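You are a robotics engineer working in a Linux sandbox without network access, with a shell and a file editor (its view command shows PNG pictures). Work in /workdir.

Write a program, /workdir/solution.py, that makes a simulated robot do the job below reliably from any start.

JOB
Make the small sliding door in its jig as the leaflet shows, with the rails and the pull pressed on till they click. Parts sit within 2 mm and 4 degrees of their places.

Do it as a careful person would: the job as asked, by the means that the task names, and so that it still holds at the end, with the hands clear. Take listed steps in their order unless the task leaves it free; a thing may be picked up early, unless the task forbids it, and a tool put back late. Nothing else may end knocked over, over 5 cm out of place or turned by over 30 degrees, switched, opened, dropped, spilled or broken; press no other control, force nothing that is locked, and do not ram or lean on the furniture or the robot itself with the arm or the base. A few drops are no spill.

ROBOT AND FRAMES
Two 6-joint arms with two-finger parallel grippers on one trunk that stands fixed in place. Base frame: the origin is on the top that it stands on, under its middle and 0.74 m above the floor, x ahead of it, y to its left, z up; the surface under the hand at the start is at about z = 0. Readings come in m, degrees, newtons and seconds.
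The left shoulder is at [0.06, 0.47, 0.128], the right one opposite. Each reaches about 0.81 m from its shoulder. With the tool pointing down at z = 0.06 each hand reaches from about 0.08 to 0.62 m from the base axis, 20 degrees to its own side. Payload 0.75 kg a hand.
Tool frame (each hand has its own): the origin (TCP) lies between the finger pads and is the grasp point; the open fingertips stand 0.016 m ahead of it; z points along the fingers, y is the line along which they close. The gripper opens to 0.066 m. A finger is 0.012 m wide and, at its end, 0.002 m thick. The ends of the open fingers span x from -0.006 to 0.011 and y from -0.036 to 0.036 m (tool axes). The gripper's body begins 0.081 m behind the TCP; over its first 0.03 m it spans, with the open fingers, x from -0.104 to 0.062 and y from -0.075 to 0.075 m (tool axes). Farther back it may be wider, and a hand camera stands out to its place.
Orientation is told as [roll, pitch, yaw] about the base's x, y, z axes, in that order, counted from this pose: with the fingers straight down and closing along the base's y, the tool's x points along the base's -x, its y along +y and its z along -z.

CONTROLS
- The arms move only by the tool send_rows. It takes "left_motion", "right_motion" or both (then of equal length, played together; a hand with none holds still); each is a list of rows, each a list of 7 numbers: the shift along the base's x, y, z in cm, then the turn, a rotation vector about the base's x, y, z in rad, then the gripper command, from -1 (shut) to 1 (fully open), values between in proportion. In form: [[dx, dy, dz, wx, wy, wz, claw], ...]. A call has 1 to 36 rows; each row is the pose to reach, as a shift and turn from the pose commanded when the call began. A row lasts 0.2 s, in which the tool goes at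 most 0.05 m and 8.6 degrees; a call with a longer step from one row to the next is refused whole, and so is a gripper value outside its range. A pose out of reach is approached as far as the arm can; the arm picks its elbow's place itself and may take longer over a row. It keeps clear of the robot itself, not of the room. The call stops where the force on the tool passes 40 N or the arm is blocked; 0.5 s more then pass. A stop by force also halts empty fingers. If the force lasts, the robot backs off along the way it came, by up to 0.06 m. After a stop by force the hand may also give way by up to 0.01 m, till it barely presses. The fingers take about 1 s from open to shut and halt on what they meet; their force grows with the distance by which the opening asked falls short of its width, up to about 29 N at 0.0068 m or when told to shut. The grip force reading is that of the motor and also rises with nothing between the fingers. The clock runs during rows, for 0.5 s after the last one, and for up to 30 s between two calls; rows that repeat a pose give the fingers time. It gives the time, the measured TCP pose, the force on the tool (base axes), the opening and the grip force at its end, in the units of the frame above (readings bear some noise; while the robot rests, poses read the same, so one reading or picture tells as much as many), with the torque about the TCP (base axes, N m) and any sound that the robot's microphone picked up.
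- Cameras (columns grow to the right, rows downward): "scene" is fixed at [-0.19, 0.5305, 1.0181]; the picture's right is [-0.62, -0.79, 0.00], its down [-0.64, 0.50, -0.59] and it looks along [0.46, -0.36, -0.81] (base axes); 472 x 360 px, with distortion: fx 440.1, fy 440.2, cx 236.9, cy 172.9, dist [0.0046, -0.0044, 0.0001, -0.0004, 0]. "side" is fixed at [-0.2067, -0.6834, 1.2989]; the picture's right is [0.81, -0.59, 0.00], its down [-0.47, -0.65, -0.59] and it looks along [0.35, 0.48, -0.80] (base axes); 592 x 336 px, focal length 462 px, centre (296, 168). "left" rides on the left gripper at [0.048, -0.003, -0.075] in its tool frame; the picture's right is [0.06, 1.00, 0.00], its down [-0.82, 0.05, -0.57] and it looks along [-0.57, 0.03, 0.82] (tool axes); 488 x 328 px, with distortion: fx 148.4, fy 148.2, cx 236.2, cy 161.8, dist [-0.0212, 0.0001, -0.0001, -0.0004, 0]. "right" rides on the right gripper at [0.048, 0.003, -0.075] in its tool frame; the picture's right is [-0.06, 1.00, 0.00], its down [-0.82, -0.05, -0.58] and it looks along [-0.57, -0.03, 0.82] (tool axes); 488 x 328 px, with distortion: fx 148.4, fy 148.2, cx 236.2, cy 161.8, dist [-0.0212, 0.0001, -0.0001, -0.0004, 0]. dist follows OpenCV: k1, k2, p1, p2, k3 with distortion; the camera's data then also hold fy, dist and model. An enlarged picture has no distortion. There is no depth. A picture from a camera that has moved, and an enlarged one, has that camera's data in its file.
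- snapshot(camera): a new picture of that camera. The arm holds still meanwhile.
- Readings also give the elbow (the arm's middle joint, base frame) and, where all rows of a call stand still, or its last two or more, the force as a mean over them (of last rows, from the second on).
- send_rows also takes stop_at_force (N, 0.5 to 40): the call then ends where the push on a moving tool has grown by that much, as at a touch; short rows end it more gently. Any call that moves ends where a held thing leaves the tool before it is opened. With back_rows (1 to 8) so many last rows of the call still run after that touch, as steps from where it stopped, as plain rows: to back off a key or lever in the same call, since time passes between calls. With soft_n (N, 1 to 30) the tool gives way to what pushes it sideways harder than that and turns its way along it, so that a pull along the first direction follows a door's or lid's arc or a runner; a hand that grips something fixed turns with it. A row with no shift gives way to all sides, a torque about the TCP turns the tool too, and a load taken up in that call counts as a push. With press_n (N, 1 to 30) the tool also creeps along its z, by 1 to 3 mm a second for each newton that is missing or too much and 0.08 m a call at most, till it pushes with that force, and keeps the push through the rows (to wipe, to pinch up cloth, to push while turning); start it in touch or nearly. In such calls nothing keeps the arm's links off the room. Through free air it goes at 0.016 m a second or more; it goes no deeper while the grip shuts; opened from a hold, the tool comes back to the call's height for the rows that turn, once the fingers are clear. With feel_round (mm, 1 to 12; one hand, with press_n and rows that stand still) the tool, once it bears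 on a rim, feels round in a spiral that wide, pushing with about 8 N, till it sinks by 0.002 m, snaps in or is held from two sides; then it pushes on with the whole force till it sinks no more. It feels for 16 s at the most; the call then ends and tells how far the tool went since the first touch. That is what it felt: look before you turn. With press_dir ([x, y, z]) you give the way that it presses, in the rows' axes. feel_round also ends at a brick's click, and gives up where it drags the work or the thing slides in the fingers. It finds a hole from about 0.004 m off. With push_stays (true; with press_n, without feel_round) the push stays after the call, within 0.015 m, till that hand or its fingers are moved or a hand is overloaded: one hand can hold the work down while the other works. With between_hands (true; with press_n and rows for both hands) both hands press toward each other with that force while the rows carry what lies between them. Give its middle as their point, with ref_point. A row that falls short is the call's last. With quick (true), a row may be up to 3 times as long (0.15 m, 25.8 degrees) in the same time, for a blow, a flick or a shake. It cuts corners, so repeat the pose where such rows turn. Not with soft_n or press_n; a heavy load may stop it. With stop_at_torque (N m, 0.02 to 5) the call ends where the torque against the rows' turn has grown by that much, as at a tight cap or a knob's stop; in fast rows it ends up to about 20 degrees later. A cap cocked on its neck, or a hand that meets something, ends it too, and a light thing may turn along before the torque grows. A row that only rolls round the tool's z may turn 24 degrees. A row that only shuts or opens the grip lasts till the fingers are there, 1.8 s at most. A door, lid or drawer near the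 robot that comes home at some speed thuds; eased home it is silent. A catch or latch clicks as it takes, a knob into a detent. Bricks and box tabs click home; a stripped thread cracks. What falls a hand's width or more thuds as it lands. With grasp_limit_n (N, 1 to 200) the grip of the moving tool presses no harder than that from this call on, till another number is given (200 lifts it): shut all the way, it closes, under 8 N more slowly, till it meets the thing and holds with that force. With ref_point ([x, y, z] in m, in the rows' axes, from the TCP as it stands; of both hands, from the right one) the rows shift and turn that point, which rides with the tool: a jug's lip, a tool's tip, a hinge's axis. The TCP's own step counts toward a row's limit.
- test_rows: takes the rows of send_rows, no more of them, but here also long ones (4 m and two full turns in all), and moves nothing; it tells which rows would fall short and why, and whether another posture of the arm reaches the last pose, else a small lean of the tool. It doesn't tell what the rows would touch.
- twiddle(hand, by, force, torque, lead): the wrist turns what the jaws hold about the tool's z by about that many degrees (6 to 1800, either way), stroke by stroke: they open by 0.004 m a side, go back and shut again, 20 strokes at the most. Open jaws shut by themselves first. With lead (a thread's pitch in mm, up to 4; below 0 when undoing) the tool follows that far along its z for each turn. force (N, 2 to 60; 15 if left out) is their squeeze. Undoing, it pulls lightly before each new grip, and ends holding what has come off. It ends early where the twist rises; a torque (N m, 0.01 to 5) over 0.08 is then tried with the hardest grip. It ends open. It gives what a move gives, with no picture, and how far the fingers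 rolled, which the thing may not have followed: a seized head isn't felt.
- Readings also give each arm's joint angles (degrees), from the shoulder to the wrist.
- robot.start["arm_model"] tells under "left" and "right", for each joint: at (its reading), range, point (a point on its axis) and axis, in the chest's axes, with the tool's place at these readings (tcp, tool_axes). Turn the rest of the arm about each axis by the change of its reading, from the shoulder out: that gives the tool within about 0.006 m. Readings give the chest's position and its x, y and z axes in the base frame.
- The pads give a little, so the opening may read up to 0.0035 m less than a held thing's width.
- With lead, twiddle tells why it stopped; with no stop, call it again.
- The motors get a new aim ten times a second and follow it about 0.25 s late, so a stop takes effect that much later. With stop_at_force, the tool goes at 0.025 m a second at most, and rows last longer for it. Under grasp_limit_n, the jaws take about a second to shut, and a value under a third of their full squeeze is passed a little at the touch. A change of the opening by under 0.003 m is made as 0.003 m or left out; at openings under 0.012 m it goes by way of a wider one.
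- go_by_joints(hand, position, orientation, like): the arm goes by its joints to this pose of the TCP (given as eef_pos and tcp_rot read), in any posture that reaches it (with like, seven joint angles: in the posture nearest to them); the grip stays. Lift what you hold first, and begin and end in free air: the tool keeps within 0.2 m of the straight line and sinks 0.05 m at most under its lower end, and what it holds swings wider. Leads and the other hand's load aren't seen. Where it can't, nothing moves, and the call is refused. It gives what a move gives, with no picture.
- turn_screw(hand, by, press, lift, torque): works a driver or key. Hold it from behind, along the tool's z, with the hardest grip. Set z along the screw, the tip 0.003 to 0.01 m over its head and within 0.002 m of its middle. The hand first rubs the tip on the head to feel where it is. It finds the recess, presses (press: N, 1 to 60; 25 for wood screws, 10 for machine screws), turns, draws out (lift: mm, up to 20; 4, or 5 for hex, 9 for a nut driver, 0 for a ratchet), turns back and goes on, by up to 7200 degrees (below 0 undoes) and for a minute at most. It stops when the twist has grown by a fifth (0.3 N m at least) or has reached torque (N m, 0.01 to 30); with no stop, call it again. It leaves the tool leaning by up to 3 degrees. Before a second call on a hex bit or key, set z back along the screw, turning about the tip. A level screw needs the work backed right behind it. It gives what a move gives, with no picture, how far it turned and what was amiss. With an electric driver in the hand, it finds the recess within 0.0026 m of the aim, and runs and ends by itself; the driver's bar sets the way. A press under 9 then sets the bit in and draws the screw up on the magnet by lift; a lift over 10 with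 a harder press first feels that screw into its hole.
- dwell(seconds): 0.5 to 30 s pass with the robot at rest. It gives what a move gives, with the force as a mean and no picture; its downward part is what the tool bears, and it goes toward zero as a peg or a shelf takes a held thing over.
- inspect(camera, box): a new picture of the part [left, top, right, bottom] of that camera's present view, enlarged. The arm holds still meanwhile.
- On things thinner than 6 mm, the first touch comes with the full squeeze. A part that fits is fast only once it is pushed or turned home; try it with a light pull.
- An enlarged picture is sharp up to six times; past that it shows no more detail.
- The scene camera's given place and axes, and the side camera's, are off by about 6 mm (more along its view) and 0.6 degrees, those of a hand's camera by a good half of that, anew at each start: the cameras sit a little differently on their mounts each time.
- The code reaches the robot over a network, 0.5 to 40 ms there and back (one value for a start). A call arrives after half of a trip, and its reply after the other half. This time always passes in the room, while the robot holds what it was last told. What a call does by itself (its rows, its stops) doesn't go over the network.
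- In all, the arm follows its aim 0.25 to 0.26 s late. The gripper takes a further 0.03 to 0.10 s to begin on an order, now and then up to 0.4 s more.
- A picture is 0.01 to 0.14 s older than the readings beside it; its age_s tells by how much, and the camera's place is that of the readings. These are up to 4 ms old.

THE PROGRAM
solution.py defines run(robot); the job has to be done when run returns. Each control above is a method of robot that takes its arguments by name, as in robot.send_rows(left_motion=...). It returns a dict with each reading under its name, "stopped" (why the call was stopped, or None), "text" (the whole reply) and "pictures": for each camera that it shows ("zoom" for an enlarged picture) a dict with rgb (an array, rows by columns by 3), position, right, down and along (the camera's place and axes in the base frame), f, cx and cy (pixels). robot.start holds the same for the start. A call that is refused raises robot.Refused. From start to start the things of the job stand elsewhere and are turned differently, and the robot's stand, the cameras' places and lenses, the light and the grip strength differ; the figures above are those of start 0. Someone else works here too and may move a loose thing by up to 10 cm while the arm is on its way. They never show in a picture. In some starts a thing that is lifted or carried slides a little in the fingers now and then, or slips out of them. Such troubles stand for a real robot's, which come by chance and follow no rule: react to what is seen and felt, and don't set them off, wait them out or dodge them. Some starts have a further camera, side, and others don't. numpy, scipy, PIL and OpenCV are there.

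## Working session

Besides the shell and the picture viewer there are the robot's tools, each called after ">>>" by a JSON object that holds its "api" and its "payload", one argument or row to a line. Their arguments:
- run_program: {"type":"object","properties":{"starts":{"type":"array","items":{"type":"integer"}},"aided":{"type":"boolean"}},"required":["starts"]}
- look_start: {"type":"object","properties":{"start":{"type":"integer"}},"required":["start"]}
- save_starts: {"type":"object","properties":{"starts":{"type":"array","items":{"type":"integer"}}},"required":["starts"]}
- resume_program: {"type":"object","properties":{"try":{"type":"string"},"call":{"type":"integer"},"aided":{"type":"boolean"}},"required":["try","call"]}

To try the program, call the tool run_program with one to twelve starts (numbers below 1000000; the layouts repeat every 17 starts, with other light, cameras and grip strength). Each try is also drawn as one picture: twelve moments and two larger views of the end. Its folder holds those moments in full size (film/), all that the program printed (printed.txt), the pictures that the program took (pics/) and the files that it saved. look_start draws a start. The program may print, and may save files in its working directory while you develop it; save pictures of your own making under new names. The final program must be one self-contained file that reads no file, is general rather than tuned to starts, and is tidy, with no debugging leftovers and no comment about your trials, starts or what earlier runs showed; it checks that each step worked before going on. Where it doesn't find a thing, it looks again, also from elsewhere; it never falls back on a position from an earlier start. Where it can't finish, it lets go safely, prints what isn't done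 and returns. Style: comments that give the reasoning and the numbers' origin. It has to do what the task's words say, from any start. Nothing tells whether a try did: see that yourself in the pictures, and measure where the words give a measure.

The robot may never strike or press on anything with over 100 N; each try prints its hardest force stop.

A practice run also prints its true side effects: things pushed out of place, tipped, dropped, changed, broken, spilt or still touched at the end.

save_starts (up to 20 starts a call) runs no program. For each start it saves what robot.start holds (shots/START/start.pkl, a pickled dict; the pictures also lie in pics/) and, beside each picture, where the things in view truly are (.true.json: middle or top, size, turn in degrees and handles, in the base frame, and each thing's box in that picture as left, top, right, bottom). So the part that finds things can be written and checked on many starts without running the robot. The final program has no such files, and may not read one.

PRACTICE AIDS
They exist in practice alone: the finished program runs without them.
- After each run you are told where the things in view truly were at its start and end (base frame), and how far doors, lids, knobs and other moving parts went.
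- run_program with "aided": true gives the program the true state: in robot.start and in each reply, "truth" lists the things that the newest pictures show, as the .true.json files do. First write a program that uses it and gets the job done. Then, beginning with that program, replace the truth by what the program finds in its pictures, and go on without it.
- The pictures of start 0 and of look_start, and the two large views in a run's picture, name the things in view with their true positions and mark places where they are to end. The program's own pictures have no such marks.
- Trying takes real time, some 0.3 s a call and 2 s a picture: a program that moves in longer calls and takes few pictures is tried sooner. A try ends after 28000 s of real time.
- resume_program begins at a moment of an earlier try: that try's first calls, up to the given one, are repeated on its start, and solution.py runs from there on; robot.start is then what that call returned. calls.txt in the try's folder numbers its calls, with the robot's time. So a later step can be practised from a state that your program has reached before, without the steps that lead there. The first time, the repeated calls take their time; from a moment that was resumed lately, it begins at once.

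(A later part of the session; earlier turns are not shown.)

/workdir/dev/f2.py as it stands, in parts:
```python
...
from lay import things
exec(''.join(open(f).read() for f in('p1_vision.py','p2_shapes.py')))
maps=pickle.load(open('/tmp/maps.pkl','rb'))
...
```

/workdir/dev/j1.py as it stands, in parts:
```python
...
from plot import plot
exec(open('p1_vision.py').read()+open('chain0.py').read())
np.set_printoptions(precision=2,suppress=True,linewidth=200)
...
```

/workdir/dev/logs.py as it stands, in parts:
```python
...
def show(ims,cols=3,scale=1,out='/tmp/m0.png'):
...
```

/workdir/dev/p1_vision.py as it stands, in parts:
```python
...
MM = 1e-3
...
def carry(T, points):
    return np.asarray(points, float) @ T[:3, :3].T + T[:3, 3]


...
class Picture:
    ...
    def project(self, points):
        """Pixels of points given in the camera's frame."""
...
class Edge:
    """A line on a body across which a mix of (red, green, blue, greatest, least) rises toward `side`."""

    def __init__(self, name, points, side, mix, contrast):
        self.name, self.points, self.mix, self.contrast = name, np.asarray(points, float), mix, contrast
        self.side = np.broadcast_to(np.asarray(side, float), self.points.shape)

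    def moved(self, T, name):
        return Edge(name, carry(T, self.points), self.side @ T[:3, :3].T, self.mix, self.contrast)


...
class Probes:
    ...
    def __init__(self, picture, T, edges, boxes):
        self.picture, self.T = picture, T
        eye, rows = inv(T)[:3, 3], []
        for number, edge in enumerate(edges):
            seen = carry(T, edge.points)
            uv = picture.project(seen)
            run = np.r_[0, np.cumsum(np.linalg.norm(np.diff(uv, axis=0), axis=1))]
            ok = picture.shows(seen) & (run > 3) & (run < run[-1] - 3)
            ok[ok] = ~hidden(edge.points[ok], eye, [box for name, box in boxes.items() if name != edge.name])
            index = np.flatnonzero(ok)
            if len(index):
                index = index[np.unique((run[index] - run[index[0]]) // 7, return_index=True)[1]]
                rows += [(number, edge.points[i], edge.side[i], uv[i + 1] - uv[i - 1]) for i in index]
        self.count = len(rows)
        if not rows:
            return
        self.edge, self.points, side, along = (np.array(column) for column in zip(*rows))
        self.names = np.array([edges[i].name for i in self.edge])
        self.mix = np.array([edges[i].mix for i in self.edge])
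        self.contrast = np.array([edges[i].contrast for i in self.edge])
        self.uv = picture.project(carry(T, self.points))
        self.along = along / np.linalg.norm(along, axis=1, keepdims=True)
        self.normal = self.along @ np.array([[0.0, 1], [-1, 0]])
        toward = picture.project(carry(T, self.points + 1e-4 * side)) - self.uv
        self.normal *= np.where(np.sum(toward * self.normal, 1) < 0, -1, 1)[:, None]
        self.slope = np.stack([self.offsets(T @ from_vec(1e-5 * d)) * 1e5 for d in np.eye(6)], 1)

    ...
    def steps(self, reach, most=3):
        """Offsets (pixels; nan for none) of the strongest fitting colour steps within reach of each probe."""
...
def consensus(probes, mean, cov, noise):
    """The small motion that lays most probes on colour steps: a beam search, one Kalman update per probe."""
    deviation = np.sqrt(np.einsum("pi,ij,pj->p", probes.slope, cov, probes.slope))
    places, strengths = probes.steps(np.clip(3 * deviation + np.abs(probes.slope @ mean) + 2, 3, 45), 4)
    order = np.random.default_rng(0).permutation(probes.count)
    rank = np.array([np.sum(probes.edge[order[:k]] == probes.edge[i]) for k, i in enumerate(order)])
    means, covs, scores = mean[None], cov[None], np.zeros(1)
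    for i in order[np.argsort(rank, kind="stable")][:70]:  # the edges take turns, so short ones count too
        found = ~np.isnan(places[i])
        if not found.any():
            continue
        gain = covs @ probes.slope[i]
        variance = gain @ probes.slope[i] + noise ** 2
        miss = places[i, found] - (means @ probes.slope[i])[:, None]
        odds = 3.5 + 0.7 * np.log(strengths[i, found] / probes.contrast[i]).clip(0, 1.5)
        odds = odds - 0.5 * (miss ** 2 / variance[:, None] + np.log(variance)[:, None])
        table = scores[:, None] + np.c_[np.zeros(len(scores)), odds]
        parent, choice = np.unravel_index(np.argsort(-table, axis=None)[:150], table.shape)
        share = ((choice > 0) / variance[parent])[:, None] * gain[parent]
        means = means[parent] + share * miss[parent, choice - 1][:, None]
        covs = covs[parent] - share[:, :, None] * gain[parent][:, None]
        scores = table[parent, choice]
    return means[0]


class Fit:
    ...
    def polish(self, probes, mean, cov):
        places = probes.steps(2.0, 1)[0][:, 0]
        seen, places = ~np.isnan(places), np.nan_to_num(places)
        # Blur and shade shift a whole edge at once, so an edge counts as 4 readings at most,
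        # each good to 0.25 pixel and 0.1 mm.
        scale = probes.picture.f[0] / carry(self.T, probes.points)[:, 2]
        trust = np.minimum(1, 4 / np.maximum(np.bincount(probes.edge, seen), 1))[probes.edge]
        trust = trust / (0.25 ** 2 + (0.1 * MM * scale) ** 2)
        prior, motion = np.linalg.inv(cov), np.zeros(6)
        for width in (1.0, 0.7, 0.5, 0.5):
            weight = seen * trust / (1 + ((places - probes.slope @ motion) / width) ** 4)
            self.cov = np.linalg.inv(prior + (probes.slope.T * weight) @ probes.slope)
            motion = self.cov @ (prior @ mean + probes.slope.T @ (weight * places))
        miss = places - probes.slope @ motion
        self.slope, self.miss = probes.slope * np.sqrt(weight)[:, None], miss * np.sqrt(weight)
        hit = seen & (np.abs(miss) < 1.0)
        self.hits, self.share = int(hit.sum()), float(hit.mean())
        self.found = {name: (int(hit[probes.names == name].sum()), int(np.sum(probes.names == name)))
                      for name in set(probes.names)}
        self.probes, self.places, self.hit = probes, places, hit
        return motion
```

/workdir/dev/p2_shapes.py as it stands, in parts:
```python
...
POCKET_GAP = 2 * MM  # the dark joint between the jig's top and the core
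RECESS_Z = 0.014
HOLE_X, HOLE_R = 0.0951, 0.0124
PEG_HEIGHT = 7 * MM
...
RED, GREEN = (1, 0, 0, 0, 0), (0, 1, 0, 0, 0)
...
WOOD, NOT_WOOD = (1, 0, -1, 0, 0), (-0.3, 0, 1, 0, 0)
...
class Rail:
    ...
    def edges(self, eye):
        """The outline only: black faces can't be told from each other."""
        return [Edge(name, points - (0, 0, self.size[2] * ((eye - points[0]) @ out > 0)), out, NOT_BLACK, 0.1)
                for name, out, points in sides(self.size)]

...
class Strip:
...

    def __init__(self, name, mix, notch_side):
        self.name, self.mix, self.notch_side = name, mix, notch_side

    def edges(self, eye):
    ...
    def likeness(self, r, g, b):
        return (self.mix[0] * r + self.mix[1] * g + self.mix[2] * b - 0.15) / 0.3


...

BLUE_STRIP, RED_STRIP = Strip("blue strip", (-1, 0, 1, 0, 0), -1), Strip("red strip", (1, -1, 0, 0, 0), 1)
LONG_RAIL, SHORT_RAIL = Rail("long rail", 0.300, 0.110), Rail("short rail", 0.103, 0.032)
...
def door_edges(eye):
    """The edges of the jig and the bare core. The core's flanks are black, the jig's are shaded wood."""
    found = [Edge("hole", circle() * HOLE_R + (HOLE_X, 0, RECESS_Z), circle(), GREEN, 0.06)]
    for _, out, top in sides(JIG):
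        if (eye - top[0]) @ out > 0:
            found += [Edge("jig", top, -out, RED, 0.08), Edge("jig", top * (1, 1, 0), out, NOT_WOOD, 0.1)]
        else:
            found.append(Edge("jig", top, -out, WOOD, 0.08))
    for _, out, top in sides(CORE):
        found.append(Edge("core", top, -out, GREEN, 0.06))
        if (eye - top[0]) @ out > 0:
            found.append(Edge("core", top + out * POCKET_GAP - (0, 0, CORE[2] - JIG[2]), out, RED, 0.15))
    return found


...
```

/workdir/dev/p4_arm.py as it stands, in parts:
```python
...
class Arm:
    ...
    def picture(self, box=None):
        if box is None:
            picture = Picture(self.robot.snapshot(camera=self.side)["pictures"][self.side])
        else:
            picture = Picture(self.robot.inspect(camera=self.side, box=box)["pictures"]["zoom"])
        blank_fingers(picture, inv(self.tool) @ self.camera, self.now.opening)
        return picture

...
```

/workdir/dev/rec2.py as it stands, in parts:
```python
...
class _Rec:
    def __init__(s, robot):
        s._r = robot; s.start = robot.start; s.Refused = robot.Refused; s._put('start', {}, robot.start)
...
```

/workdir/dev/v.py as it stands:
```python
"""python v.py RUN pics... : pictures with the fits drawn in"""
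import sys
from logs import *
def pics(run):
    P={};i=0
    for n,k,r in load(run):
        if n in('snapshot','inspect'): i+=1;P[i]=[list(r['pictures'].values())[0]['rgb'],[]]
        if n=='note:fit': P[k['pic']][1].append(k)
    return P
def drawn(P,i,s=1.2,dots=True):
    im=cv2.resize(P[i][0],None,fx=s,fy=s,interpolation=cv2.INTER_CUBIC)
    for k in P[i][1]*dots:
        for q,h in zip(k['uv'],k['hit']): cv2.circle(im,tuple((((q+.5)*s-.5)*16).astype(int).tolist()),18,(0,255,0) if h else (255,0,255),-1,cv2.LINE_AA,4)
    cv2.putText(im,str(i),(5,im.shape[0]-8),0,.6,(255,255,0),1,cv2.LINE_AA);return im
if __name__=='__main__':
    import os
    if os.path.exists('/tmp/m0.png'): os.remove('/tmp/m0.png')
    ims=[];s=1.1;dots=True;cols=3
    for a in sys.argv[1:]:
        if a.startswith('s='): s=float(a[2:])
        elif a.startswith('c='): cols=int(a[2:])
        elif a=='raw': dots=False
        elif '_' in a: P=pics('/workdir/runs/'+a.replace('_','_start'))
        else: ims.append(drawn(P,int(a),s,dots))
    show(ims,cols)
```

```bash
cd /workdir; W=170 ./L 010_7 ' seen | test ' | sed -n '12,125p' | cut -c1-150
```

```text
c33 p16 t50 fit what=where good=True share=1 hits=67 d=[-0.7 -0.1 0.5 -0.0 -0.1 -0.1] found={end:5/5 side:62/62}
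c34 p16 t51 steer miss=[2.3 4.6 -22.4 0.2 -0.6 -0.1] F=[-1.2 -2.4 -0.2] lag=[-1.7 -3.8 -0.8 -0.2 0.5 -0.0]
c35 p16 t52 steer miss=[1.3 1.9 -19.7 0.3 -0.5 0.0] F=[-1.3 -2.8 -0.2] lag=[-2.4 -4.1 -0.5 -0.3 0.6 -0.1]
c36 p16 t52 steer miss=[0.6 0.2 -17.2 0.2 -0.4 0.1] F=[-1.6 -3.1 0.1] lag=[-2.6 -3.6 -0.0 -0.3 0.8 -0.1]
c37 p16 t53 steer miss=[-2.0 -2.8 -16.2 -0.5 0.3 -0.0] F=[0.0 -1.5 1.6] lag=[-0.5 -0.7 1.9 0.3 0.3 -0.0]
c38 p16 t54 steer miss=[-1.2 -2.8 -13.7 -0.5 0.5 -0.3] F=[-0.2 -0.8 2.0] lag=[0.1 1.3 2.4 0.5 -0.1 0.3]
c39 p16 t55 steer miss=[0.5 -0.3 -10.9 -0.2 0.3 0.1] F=[0.8 0.6 1.9] lag=[-0.8 0.8 2.6 0.4 -0.1 0.1]
c40 p16 t56 steer miss=[0.7 -0.4 -7.9 0.1 0.1 0.1] F=[-0.4 -1.1 2.6] lag=[-1.3 1.2 2.6 0.2 0.0 -0.0]
c41 p16 t56 steer miss=[-0.2 -0.4 -5.8 0.0 0.1 0.1] F=[-1.2 0.2 1.4] lag=[-1.0 1.5 3.5 0.2 -0.0 -0.1]
c42 p16 t57 steer miss=[0.6 0.2 -1.9 0.1 0.1 0.1] F=[0.7 0.5 2.4] lag=[-1.8 1.2 2.5 0.2 -0.1 -0.1]
c43 p16 t58 steer miss=[0.2 -0.0 -1.2 -0.1 0.2 -0.5] F=[0.8 1.0 1.6] lag=[-1.8 1.3 2.7 0.4 -0.2 0.5]
c44 p16 t58 steer miss=[0.2 1.0 1.1 0.3 -0.0 -0.2] F=[-0.3 -0.7 1.6] lag=[-2.0 0.3 1.1 0.0 -0.0 0.5]
c44 p16 t58 steer miss=[0.2 0.9 -14.9 0.3 -0.0 -0.2] F=[-0.3 -0.7 1.6] lag=[-2.0 0.3 1.1 0.0 -0.0 0.5]
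c45 p16 t59 steer miss=[-1.1 0.5 -12.6 0.2 -0.0 -0.1] F=[-0.9 0.4 1.4] lag=[-0.9 0.2 1.8 0.0 0.0 0.5]
c46 p16 t60 steer miss=[-1.5 0.0 -11.3 -0.0 0.1 0.0] F=[1.3 0.6 1.3] lag=[0.3 0.3 3.4 0.1 -0.1 0.4]
c47 p16 t61 steer miss=[-1.2 0.4 -7.5 -0.1 0.2 0.4] F=[0.8 0.3 2.6] lag=[0.9 0.0 2.6 0.2 -0.2 0.1]
c48 p16 t62 steer miss=[0.0 0.0 -4.2 -0.1 0.1 0.5] F=[-0.3 -0.1 1.9] lag=[0.4 0.2 2.3 0.3 -0.2 -0.2]
c49 p16 t62 steer miss=[0.5 0.4 -1.9 -0.1 0.1 0.1] F=[1.0 1.6 1.9] lag=[-0.1 -0.2 2.1 0.3 -0.2 -0.1]
c50 p16 t63 steer miss=[0.4 0.2 -1.4 -0.1 0.2 0.0] F=[0.2 0.6 2.3] lag=[-0.3 -0.3 2.5 0.4 -0.3 -0.0]
c51 p16 t64 steer miss=[0.5 0.4 -1.1 -0.1 0.1 -0.1] F=[0.3 0.1 1.9] lag=[-0.7 -0.6 2.9 0.4 -0.3 0.0]
c52 p16 t64 steer miss=[0.5 0.6 0.4 0.0 0.0 -0.2] F=[-0.3 0.0 1.9] lag=[-1.1 -1.1 2.0 0.3 -0.3 0.2]
c53 p16 t66 gripped w=0.055 miss=[0.7 -0.5 0.4 0.0 -0.0 -0.2]
c54 p17 t66 fit what=where good=True share=0.9855 hits=68 d=[-0.2 -0.2 0.0 1.9 -0.2 -0.2] found={end:5/6 side:63/63}
c54 p17 t66 held d=[0.6 -0.2 0.4 1.6 -0.3 -0.2]
c56 p18 t68 fit what=where good=True share=1 hits=69 d=[-1.4 0.1 0.4 -1.3 -0.3 -0.1] found={end:6/6 side:63/63}
c56 p18 t68 held d=[-0.4 -0.1 0.7 0.6 -0.5 -0.3]
c59 p19 t72 fit what=where good=True share=1 hits=69 d=[-0.8 0.0 -0.0 -0.8 -0.0 -0.0] found={end:6/6 side:63/63}
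c59 p19 t72 fit what=door_at good=True share=0.9655 hits=84 d=[1.0 0.0 1.5 0.2 -0.3 -0.0] found={core:27/29 jig:57/58}
c60 p20 t72 fit what=where good=True share=1 hits=79 d=[-0.0 0.0 -0.1 0.0 -0.0 0.0] found={side:79/79}
c60 p20 t72 fit what=door_at good=True share=1 hits=72 d=[-0.5 -0.1 0.3 0.1 -0.0 -0.1] found={core:20/20 jig:52/52}
c61 p20 t74 steer miss=[3.4 10.6 -11.6 0.0 0.4 -0.4] F=[-0.3 0.0 1.9] lag=[0.6 0.8 0.8 0.1 -0.2 0.2]
c62 p20 t75 steer miss=[2.8 8.9 -4.8 0.3 0.3 -0.5] F=[-2.0 -9.4 -1.3] lag=[-1.1 -0.4 -2.9 -0.3 -0.2 0.5]
c63 p20 t76 steer miss=[2.4 6.5 -2.9 0.0 0.0 -0.2] F=[-3.8 -8.0 -0.4] lag=[-2.7 -1.0 -2.5 -0.1 -0.1 0.6]
c64 p20 t76 steer miss=[0.5 2.2 -1.3 0.2 -0.1 -0.1] F=[-4.2 -9.1 -0.7] lag=[-2.5 0.3 -2.6 -0.3 -0.0 0.5]
c65 p20 t77 steer miss=[0.2 1.4 -1.2 0.1 0.0 0.1] F=[-2.6 -6.0 0.0] lag=[-2.6 -0.4 -2.1 -0.3 -0.1 0.4]
c66 p20 t78 steer miss=[0.2 1.3 -0.3 0.2 0.0 0.1] F=[-3.4 -8.7 -0.6] lag=[-2.7 -1.3 -2.3 -0.5 -0.1 0.3]
c67 p21 t78 fit what=where good=True share=1 hits=69 d=[-0.3 0.1 0.0 -0.5 -0.0 0.0] found={end:6/6 side:63/63}
c67 p21 t78 fit what=door_at good=True share=0.8321 hits=109 d=[0.8 0.5 -0.2 -0.2 0.3 0.2] found={core:50/65 hole:2/2 jig:57/64}
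c68 p22 t78 fit what=where good=True share=1 hits=78 d=[0.0 -0.0 -0.0 0.0 -0.0 0.0] found={side:78/78}
c68 p22 t78 fit what=door_at good=True share=0.9878 hits=81 d=[0.2 0.1 -0.1 -0.1 0.0 -0.0] found={core:41/42 jig:40/40}
c68 p22 t78 steer miss=[-0.4 2.2 -6.6 -0.0 0.1 0.2] F=[-3.4 -8.7 -0.6] lag=[-2.7 -1.3 -2.3 -0.5 -0.1 0.3]
c69 p22 t79 steer miss=[-1.0 1.1 -2.8 -0.0 0.1 0.2] F=[-3.1 -8.7 -1.2] lag=[-1.9 -1.7 -3.1 -0.5 -0.1 0.2]
c70 p22 t80 steer miss=[-1.4 -0.3 -3.2 -0.2 0.2 0.2] F=[-1.3 -3.3 -0.5] lag=[-0.9 -1.1 -1.4 -0.2 -0.3 0.0]
c71 p22 t81 steer miss=[-1.4 -0.4 -1.9 -0.2 0.1 0.3] F=[-1.4 -4.0 0.0] lag=[0.1 -0.8 -1.1 -0.1 -0.2 -0.2]
c72 p22 t81 steer miss=[-1.6 -1.2 -1.7 -0.4 0.2 0.1] F=[-0.1 -0.4 1.2] lag=[1.2 0.2 -0.4 0.2 -0.3 -0.2]
c73 p22 t82 steer miss=[-0.8 0.4 2.0 -0.1 0.1 0.2] F=[0.7 4.2 1.5] lag=[1.5 -0.6 -3.3 0.0 -0.3 -0.3]
c74 p22 t83 steer miss=[-0.4 0.5 2.3 -0.0 0.1 0.1] F=[1.3 1.8 0.9] lag=[1.7 -0.9 -4.5 -0.0 -0.4 -0.3]
c75 p22 t84 steer miss=[-0.6 1.1 2.2 0.2 -0.0 0.1] F=[-1.9 -6.7 -0.7] lag=[2.2 -1.8 -5.5 -0.2 -0.3 -0.3]
c76 p22 t84 steer miss=[0.3 1.5 1.4 0.3 0.0 0.0] F=[-2.9 -8.2 -0.6] lag=[1.7 -2.9 -5.7 -0.4 -0.3 -0.4]
c77 p22 t85 steer miss=[1.5 -0.0 -0.4 0.1 -0.2 -0.3] F=[-2.6 -8.1 -0.4] lag=[0.4 -2.5 -4.7 -0.3 -0.1 -0.1]
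c78 p22 t86 steer miss=[1.1 -1.0 -2.6 -0.1 -0.1 -0.4] F=[-3.4 -9.0 -1.2] lag=[-0.3 -1.5 -2.4 -0.1 -0.1 0.2]
c79 p22 t87 steer miss=[1.4 -1.0 -1.6 0.1 -0.2 -0.4] F=[-3.8 -7.4 -0.6] lag=[-1.2 -0.9 -2.0 -0.3 0.0 0.4]
c80 p22 t88 steer miss=[0.9 -2.0 -0.6 -0.3 -0.1 -0.2] F=[2.0 4.1 1.3] lag=[-1.7 0.8 -2.3 0.1 0.0 0.4]
c81 p22 t88 steer miss=[1.1 -1.5 1.4 -0.1 -0.1 -0.1] F=[2.2 6.5 4.7] lag=[-2.5 1.7 -4.0 0.0 0.1 0.5]
c82 p22 t89 steer miss=[1.0 -1.4 1.3 -0.1 -0.0 -0.0] F=[2.6 8.5 5.2] lag=[-3.3 2.6 -4.6 0.1 0.0 0.5]
c83 p22 t90 steer miss=[1.0 -1.4 1.3 -0.1 -0.0 0.2] F=[1.7 7.4 3.8] lag=[-4.0 3.6 -5.3 0.2 0.0 0.3]
c84 p22 t90 steer miss=[1.0 0.4 1.4 0.1 -0.0 0.1] F=[3.3 10.7 3.9] lag=[-4.6 2.8 -5.9 0.0 0.0 0.2]
c85 p22 t91 steer miss=[-1.6 2.5 1.5 0.4 -0.1 0.1] F=[-0.4 0.4 -0.4] lag=[-2.7 0.5 -6.7 -0.3 0.1 0.1]
c86 p22 t92 steer miss=[-1.7 3.3 1.2 0.6 -0.2 0.1] F=[-3.4 -7.6 -2.1] lag=[-1.5 -2.0 -7.1 -0.7 0.2 0.1]
c87 p22 t93 steer miss=[-2.5 1.6 -1.8 0.2 0.0 0.2] F=[-2.8 -8.1 -0.6] lag=[0.4 -2.6 -4.7 -0.5 0.1 -0.1]
c88 p22 t94 steer miss=[-1.0 0.6 -2.2 0.1 -0.0 0.1] F=[-2.5 -6.4 0.1] lag=[0.6 -2.8 -3.4 -0.5 0.1 -0.2]
c89 p22 t94 steer miss=[0.6 0.3 -2.1 0.1 -0.0 -0.1] F=[-3.5 -7.4 -0.5] lag=[-0.2 -2.8 -2.3 -0.5 0.1 -0.0]
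c90 p22 t95 steer miss=[0.2 -0.8 -1.7 -0.1 0.1 -0.1] F=[-2.4 -4.9 0.6] lag=[-0.2 -2.0 -1.8 -0.3 0.0 0.0]
c91 p22 t96 steer miss=[0.3 -1.2 -0.5 -0.2 0.1 -0.1] F=[0.7 3.0 1.2] lag=[-0.5 -1.1 -2.2 -0.2 0.0 0.1]
c92 p22 t96 steer miss=[0.2 -0.7 1.3 -0.1 0.1 -0.0] F=[1.7 3.7 0.6] lag=[-0.7 -0.7 -3.7 -0.2 -0.0 0.1]
c93 p22 t97 steer miss=[-0.9 0.7 3.2 0.1 0.1 -0.0] F=[1.8 5.0 1.2] lag=[0.4 -1.7 -6.3 -0.3 -0.1 0.1]
c94 p22 t98 steer miss=[-0.8 1.1 3.3 0.2 0.0 -0.0] F=[-1.9 -7.1 -0.1] lag=[0.9 -2.6 -7.9 -0.5 -0.0 0.2]
c95 p22 t99 steer miss=[-0.9 1.2 3.2 0.2 0.1 0.1] F=[0.1 -3.6 -1.6] lag=[1.5 -3.4 -9.4 -0.5 -0.1 0.1]
c96 p22 t100 steer miss=[0.9 0.0 -0.1 0.2 0.1 -0.1] F=[-1.2 -7.3 -1.4] lag=[0.4 -3.0 -7.7 -0.6 -0.2 0.2]
c97 p22 t100 steer miss=[0.9 -0.6 -1.9 0.1 0.1 -0.1] F=[-2.8 -8.4 -1.3] lag=[-0.2 -2.4 -5.8 -0.5 -0.2 0.2]
c98 p22 t101 steer miss=[0.7 -1.3 -3.1 -0.0 0.2 -0.1] F=[-2.2 -6.8 -0.6] lag=[-0.6 -1.3 -3.7 -0.5 -0.3 0.2]
c99 p22 t102 steer miss=[1.8 -1.7 0.3 -0.3 -0.0 -0.0] F=[0.4 5.1 0.1] lag=[-2.2 -0.1 -5.7 -0.2 -0.2 0.3]
c100 p22 t102 steer miss=[1.9 0.1 1.0 -0.0 -0.3 -0.1] F=[-2.3 -6.1 -0.4] lag=[-3.4 -0.7 -6.5 -0.4 0.1 0.4]
c101 p22 t103 steer miss=[0.2 -0.0 -2.0 -0.0 -0.3 0.0] F=[-2.8 -8.8 -1.1] lag=[-3.0 -0.7 -4.0 -0.4 0.2 0.3]
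c102 p22 t104 steer miss=[-1.3 -0.3 -2.9 -0.0 -0.0 0.0] F=[-2.3 -4.4 0.6] lag=[-1.7 -0.3 -2.1 -0.3 0.1 0.3]
c103 p22 t105 steer miss=[-2.1 -0.6 -0.6 -0.1 0.2 -0.1] F=[1.4 3.5 0.6] lag=[-0.1 0.2 -2.9 -0.2 -0.1 0.4]
c104 p22 t106 steer miss=[-1.7 0.4 1.9 -0.0 0.2 0.0] F=[1.6 5.0 1.7] lag=[0.9 -0.4 -5.1 -0.3 -0.2 0.3]
c105 p22 t106 steer miss=[-0.6 -0.1 1.9 0.1 0.2 0.0] F=[1.4 2.4 1.0] lag=[1.0 -0.2 -6.1 -0.3 -0.3 0.3]
c106 p22 t107 steer miss=[-0.3 -0.1 2.0 -0.0 0.1 0.0] F=[1.8 4.1 0.3] lag=[1.1 -0.2 -7.2 -0.3 -0.3 0.3]
c107 p23 t107 fit what=where good=True share=0.9714 hits=68 d=[-0.2 0.1 0.1 -0.3 -0.7 0.0] found={end:6/6 side:62/64}
c107 p23 t107 fit what=door_at good=True share=0.8992 hits=116 d=[0.6 0.4 -0.1 -0.1 -0.1 -0.0] found={core:57/66 hole:3/3 jig:56/60}
c108 p24 t107 fit what=where good=True share=1 hits=79 d=[0.2 -0.0 -0.0 -0.0 0.0 0.0] found={side:79/79}
c108 p24 t107 fit what=door_at good=True share=0.52 hits=39 d=[0.0 -0.0 -0.0 -0.0 -0.0 -0.0] found={core:39/39 jig:0/36}
c108 p24 t107 hover d=[-0.4 -0.7 7.2 -0.2 -0.7 0.0]
c108 p24 t107 steer miss=[-0.7 0.4 -0.2 -0.7 0.2 -0.0] F=[1.8 4.1 0.3] lag=[1.1 -0.2 -7.2 -0.3 -0.3 0.3]
c109 p25 t107 fit what=where good=True share=0.9857 hits=69 d=[-0.2 0.0 0.0 -0.2 -0.0 -0.0] found={end:6/6 side:63/64}
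c109 p25 t107 fit what=door_at good=True share=0.5814 hits=75 d=[0.4 -0.1 0.0 -0.0 0.0 -0.0] found={core:41/66 hole:3/3 jig:31/60}
c110 p26 t107 fit what=where good=True share=1 hits=79 d=[0.2 -0.0 -0.0 -0.0 0.0 0.0] found={side:79/79}
c110 p26 t107 fit what=door_at good=True share=0.52 hits=39 d=[0.0 0.0 -0.0 -0.0 -0.0 -0.0] found={core:39/39 jig:0/36}
c110 p26 t107 down d=[-0.8 -0.6 7.3 -0.3 -0.7 0.0] clicks=0
c115 p27 t114 fit what=door_at good=True share=0.9268 hits=152 d=[0.4 0.5 -0.3 -0.3 0.0 0.0] found={core:74/86 hole:2/2 jig:76/76}
c115 p27 t114 fit what=where good=True share=1 hits=63 d=[0.4 -1.0 -0.4 0.0 0.1 -0.1] found={end:13/13 side:50/50}
c116 p28 t114 fit what=door_at good=True share=0.7835 hits=152 d=[-0.1 -0.0 -0.2 -0.2 -0.1 0.0] found={core:85/127 jig:67/67}
c116 p28 t114 fit what=where good=True share=1 hits=89 d=[-0.1 0.0 -0.1 0.0 -0.1 0.0] found={end:17/17 side:72/72}
c116 p28 t114 lies kind=blue strip d=[0.6 -1.2 0.7 0.2 0.1 -0.1]
c118 p28 t114 plan kind=red strip cost=0.1357 arm=left grip=[-2.7 0.0 13.0 0.0 0.0 180.0] goal=[0.0 -28.2 14.0 0.0 0.0 0.0] direct=True
c121 p29 t122 fit what=where good=True share=0.8545 hits=47 d=[-6.4 3.8 3.2 0.0 -0.8 0.7] found={end:10/12 side:37/43}
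c123 p30 t125 fit what=where good=True share=0.8125 hits=52 d=[0.9 0.0 0.5 0.1 -0.1 -0.1] found={end:4/5 side:48/59}
c124 p30 t126 steer miss=[2.3 -1.0 -25.3 0.6 -0.2 -0.0] F=[-0.7 -0.1 2.7] lag=[-1.7 1.3 1.5 -0.3 0.2 -0.1]
c125 p30 t127 steer miss=[0.9 -0.3 -22.2 0.4 -0.5 -0.0] F=[-1.4 0.3 1.4] lag=[-2.0 1.3 1.4 -0.4 0.6 -0.1]
c126 p30 t128 steer miss=[-0.7 0.6 -20.2 0.1 -0.0 -0.1] F=[-0.4 0.9 2.9] lag=[-1.0 0.6 2.4 -0.2 0.3 0.0]
c127 p30 t128 steer miss=[-0.8 0.8 -18.3 0.2 0.0 -0.1] F=[0.0 0.1 3.2] lag=[-0.5 -0.1 3.5 -0.3 0.2 0.1]
c128 p30 t129 steer miss=[-0.4 0.7 -15.7 0.2 0.1 -0.1] F=[0.1 -0.6 2.5] lag=[-0.4 -0.6 3.9 -0.4 0.2 0.2]
c129 p30 t130 steer miss=[-0.4 -0.5 -12.5 0.2 0.1 -0.0] F=[-0.1 -0.4 2.3] lag=[-0.1 0.1 3.7 -0.5 0.2 0.2]
c130 p30 t131 steer miss=[-0.4 -0.6 -9.2 0.0 -0.0 -0.0] F=[0.3 -0.7 2.0] lag=[0.2 0.5 3.4 -0.4 0.3 0.2]
c131 p30 t131 steer miss=[-0.9 0.1 -6.3 0.1 0.1 -0.2] F=[-0.5 -0.5 1.8] lag=[0.9 0.2 3.5 -0.5 0.2 0.4]
c132 p30 t132 steer miss=[0.2 -0.3 -3.1 -0.4 0.0 0.1] F=[1.4 0.6 3.4] lag=[0.5 0.5 3.3 -0.1 0.2 0.2]
c133 p30 t133 steer miss=[-0.1 -0.4 -2.3 -0.4 0.0 0.1] F=[0.4 0.1 1.9] lag=[0.6 0.8 4.0 0.1 0.2 0.1]
c134 p30 t134 steer miss=[0.7 -0.1 -0.0 0.0 0.1 0.2] F=[1.2 0.0 1.6] lag=[-0.2 0.8 2.9 -0.2 0.2 -0.1]
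c134 p30 t134 steer miss=[0.7 0.0 -16.0 0.0 0.1 0.2] F=[1.2 0.0 1.6] lag=[-0.2 0.8 2.9 -0.2 0.2 -0.1]
c135 p30 t134 steer miss=[0.5 0.1 -13.1 0.1 0.2 0.2] F=[0.2 -0.8 2.9] lag=[-0.5 0.7 3.0 -0.3 0.0 -0.3]
c136 p30 t135 steer miss=[0.4 0.1 -11.1 0.0 -0.0 -0.1] F=[0.7 0.3 2.2] lag=[-0.7 0.6 3.9 -0.3 0.2 -0.1]
c137 p30 t136 steer miss=[0.1 0.4 -8.6 -0.0 -0.0 -0.2] F=[0.7 -1.0 1.9] lag=[-0.7 0.2 4.4 -0.3 0.2 0.0]
c138 p30 t137 steer miss=[0.0 0.2 -4.9 -0.0 -0.0 -0.3] F=[0.7 -0.6 2.0] lag=[-0.7 0.1 3.7 -0.3 0.2 0.2]
```

```bash
cd /workdir/dev; OMP_NUM_THREADS=1 python v.py 010_7 15 19 23 24 28 32 s=1.0
```

```text
(no output)
```

View /tmp/m0.png

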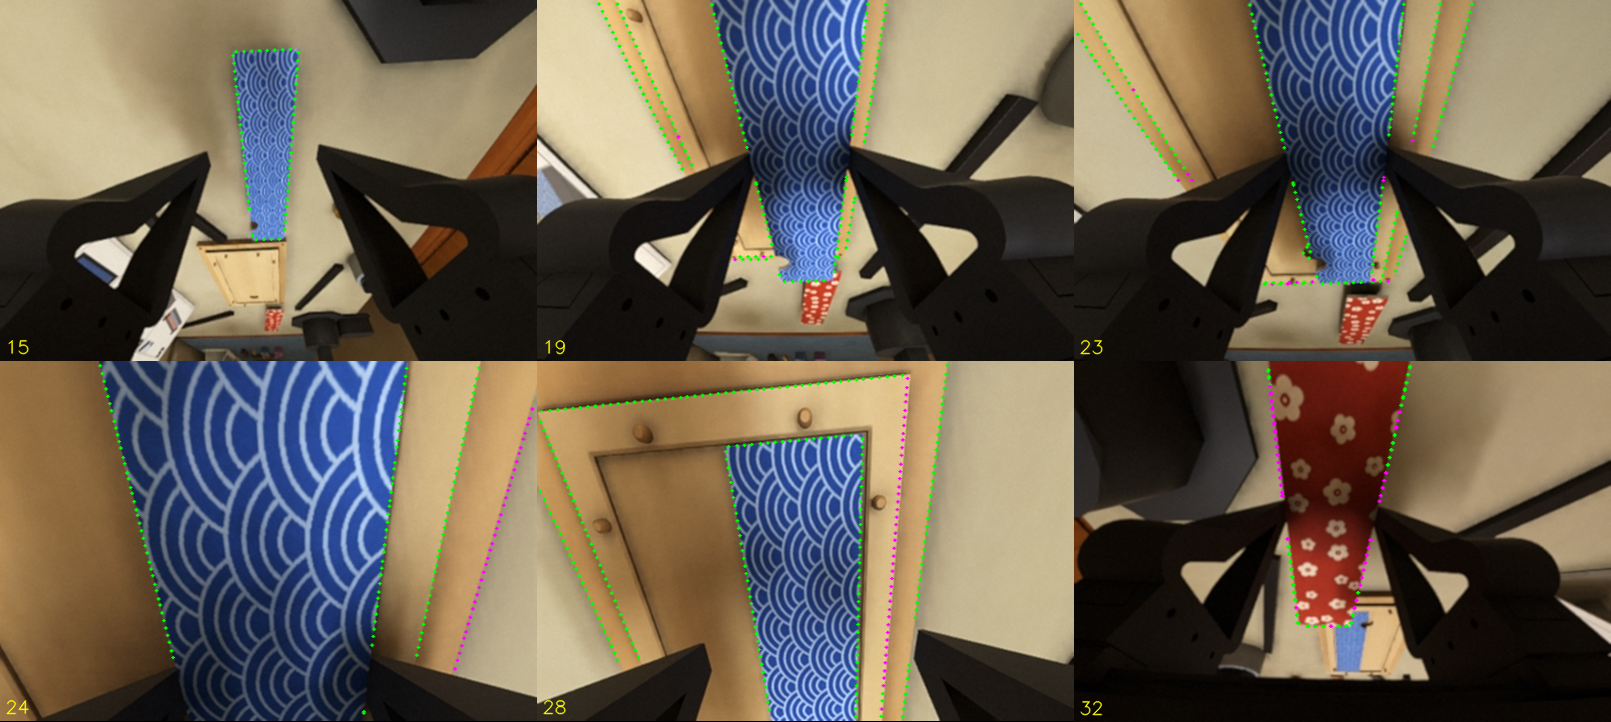

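```bash
cd /workdir/dev; mkdir -p old/v1; cp p*.py rec2.py old/v1/
python - <<'E'
import re
def sub(f,a,b,n=1):
    s=open(f).read(); assert a in s,(f,a); open(f,'w').write(s.replace(a,b) if n==0 else s.replace(a,b,n))
f='p1_vision.py'
sub(f,'''    def __init__(self, name, points, side, mix, contrast):
        self.name, self.points, self.mix, self.contrast = name, np.asarray(points, float), mix, contrast
''','''    def __init__(self, name, points, side, mix, contrast, slack=0.1 * MM):
        self.name, self.points = name, np.asarray(points, float)
        self.mix, self.contrast, self.slack = mix, contrast, slack
''')
sub(f,'''    def moved(self, T, name):
        return Edge(name, carry(T, self.points), self.side @ T[:3, :3].T, self.mix, self.contrast)''','''    def moved(self, T, name, slack):
        return Edge(name, carry(T, self.points), self.side @ T[:3, :3].T, self.mix, self.contrast, slack)''')
sub(f,'''        self.uv = picture.project(carry(T, self.points))
''','''        self.slack = np.array([edges[i].slack for i in self.edge]) * picture.f[0] / carry(T, self.points)[:, 2]
        self.uv = picture.project(carry(T, self.points))
''')
sub(f,"variance = gain @ probes.slope[i] + noise ** 2","variance = gain @ probes.slope[i] + noise ** 2 + probes.slack[i] ** 2")
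sub(f,'''        places = probes.steps(2.0, 1)[0][:, 0]''','''        near = np.hypot(1, 2 * probes.slack)  # pixels within which a step counts as the edge
        places = probes.steps(1 + near, 1)[0][:, 0]''')
sub(f,'''each good to 0.25 pixel and 0.1 mm.
        scale = probes.picture.f[0] / carry(self.T, probes.points)[:, 2]
''','''each good to 0.25 pixel and the edge's slack.
''')
sub(f,"(0.1 * MM * scale) ** 2","probes.slack ** 2")
sub(f,"/ width) ** 4)","/ (width * near)) ** 4)")
sub(f,"for width in (1.0, 0.7, 0.5, 0.5)","for width in (1.0, 0.8, 0.6, 0.6)")
sub(f,"(np.abs(miss) < 1.0)","(np.abs(miss) < near)")
f='p2_shapes.py'
sub(f,'''    def __init__(self, name, mix, notch_side):
        self.name, self.mix, self.notch_side = name, mix, notch_side''','''    def __init__(self, name, hue, mix, notch_side):
        self.name, self.hue, self.mix, self.notch_side = name, hue, mix, notch_side''')
sub(f,"(self.mix[0] * r + self.mix[1] * g + self.mix[2] * b - 0.15)","(self.hue[0] * r + self.hue[1] * g + self.hue[2] * b - 0.15)")
sub(f,'''BLUE_STRIP, RED_STRIP = Strip("blue strip", (-1, 0, 1, 0, 0), -1), Strip("red strip", (1, -1, 0, 0, 0), 1)''','''BLUE_STRIP = Strip("blue strip", (-1, 0, 1), (-1, 0, 1, 0, 0), -1)
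RED_STRIP = Strip("red strip", (1, -1, 0), (0.4, -1, 0, 0, 0), 1)''')
sub(f,'''Edge("jig", top, -out, RED, 0.08), Edge("jig", top * (1, 1, 0), out, NOT_WOOD, 0.1)''','''Edge("jig", top, -out, RED, 0.08, LOOSE), Edge("jig", top * (1, 1, 0), out, NOT_WOOD, 0.1, LOOSE)''')
sub(f,'''WOOD, 0.08))''','''WOOD, 0.08, LOOSE))''')
sub(f,'''out, RED, 0.15))''','''out, RED, 0.15, LOOSE))''')
sub(f,"RECESS_Z = 0.014\n","LOOSE = 0.4 * MM  # the play of the core in the jig and of a strip in the recess\nRECESS_Z = 0.014\n")
E
cat > z.py <<'E'
"""python z.py RUN pic x0 y0 x1 y1 ... : crops"""
import sys,os
from v import *
if os.path.exists('/tmp/m0.png'): os.remove('/tmp/m0.png')
a=sys.argv[1:];P=pics('/workdir/runs/'+a[0].replace('_','_start'));n=list(map(int,a[1:]));ims=[]
for i in range(0,len(n),5):
    p,x0,y0,x1,y1=n[i:i+5];s=480/(x1-x0);ims.append(cv2.resize(P[p][0][y0:y1,x0:x1],None,fx=s,fy=s,interpolation=cv2.INTER_CUBIC))
show(ims,3)
E
python z.py 010_7 28 270 0 420 110 28 30 50 180 160 24 0 250 150 360
```

```text
(no output)
```

View /tmp/m0.png

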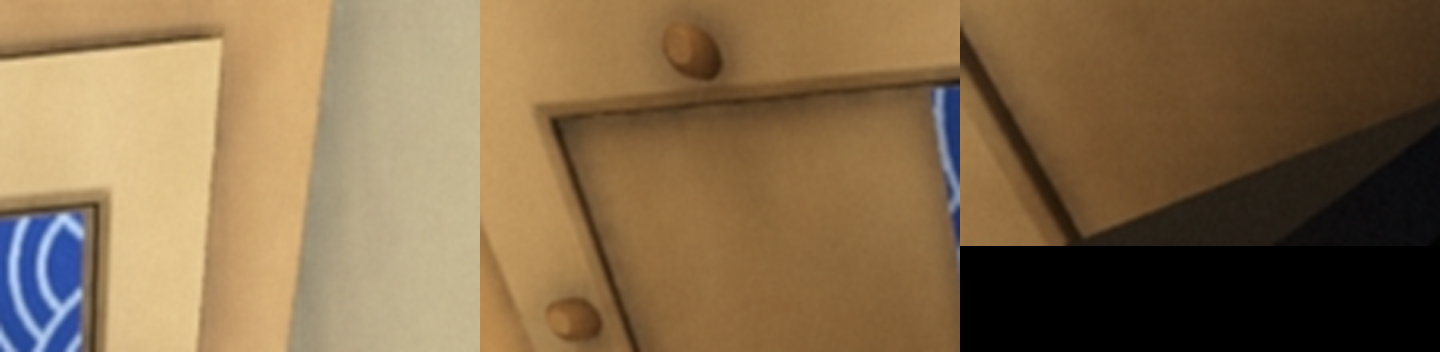

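```bash
cd /workdir/dev; grep -n "slack\|LOOSE\|hue" p1_vision.py p2_shapes.py | cut -c1-150; ls old/v1
```

```text
p1_vision.py:119:    def __init__(self, name, points, side, mix, contrast, slack=0.1 * MM):
p1_vision.py:121:        self.mix, self.contrast, self.slack = mix, contrast, slack
p1_vision.py:124:    def moved(self, T, name, slack):
p1_vision.py:125:        return Edge(name, carry(T, self.points), self.side @ T[:3, :3].T, self.mix, self.contrast, slack)
p1_vision.py:167:        self.slack = np.array([edges[i].slack for i in self.edge]) * picture.f[0] / carry(T, self.points)[:, 2]
p1_vision.py:213:        variance = gain @ probes.slope[i] + noise ** 2 + probes.slack[i] ** 2
p1_vision.py:245:        near = np.hypot(1, 2 * probes.slack)  # pixels within which a step counts as the edge
p1_vision.py:249:        # each good to 0.25 pixel and the edge's slack.
p1_vision.py:251:        trust = trust / (0.25 ** 2 + probes.slack ** 2)
p2_shapes.py:10:LOOSE = 0.4 * MM  # the play of the core in the jig and of a strip in the recess
p2_shapes.py:62:    def __init__(self, name, hue, mix, notch_side):
p2_shapes.py:63:        self.name, self.hue, self.mix, self.notch_side = name, hue, mix, notch_side
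p2_shapes.py:75:        return (self.hue[0] * r + self.hue[1] * g + self.hue[2] * b - 0.15) / 0.3
p2_shapes.py:115:            found += [Edge("jig", top, -out, RED, 0.08, LOOSE), Edge("jig", top * (1, 1, 0), out, NOT_WOOD, 0.1, LOOSE)]
p2_shapes.py:117:            found.append(Edge("jig", top, -out, WOOD, 0.08, LOOSE))
p2_shapes.py:121:            found.append(Edge("core", top + out * POCKET_GAP - (0, 0, CORE[2] - JIG[2]), out, RED, 0.15, LOOSE))
p1_vision.py
p2_shapes.py
p3_belief.py
p4_arm.py
p5_job.py
plot.py
rec2.py
```

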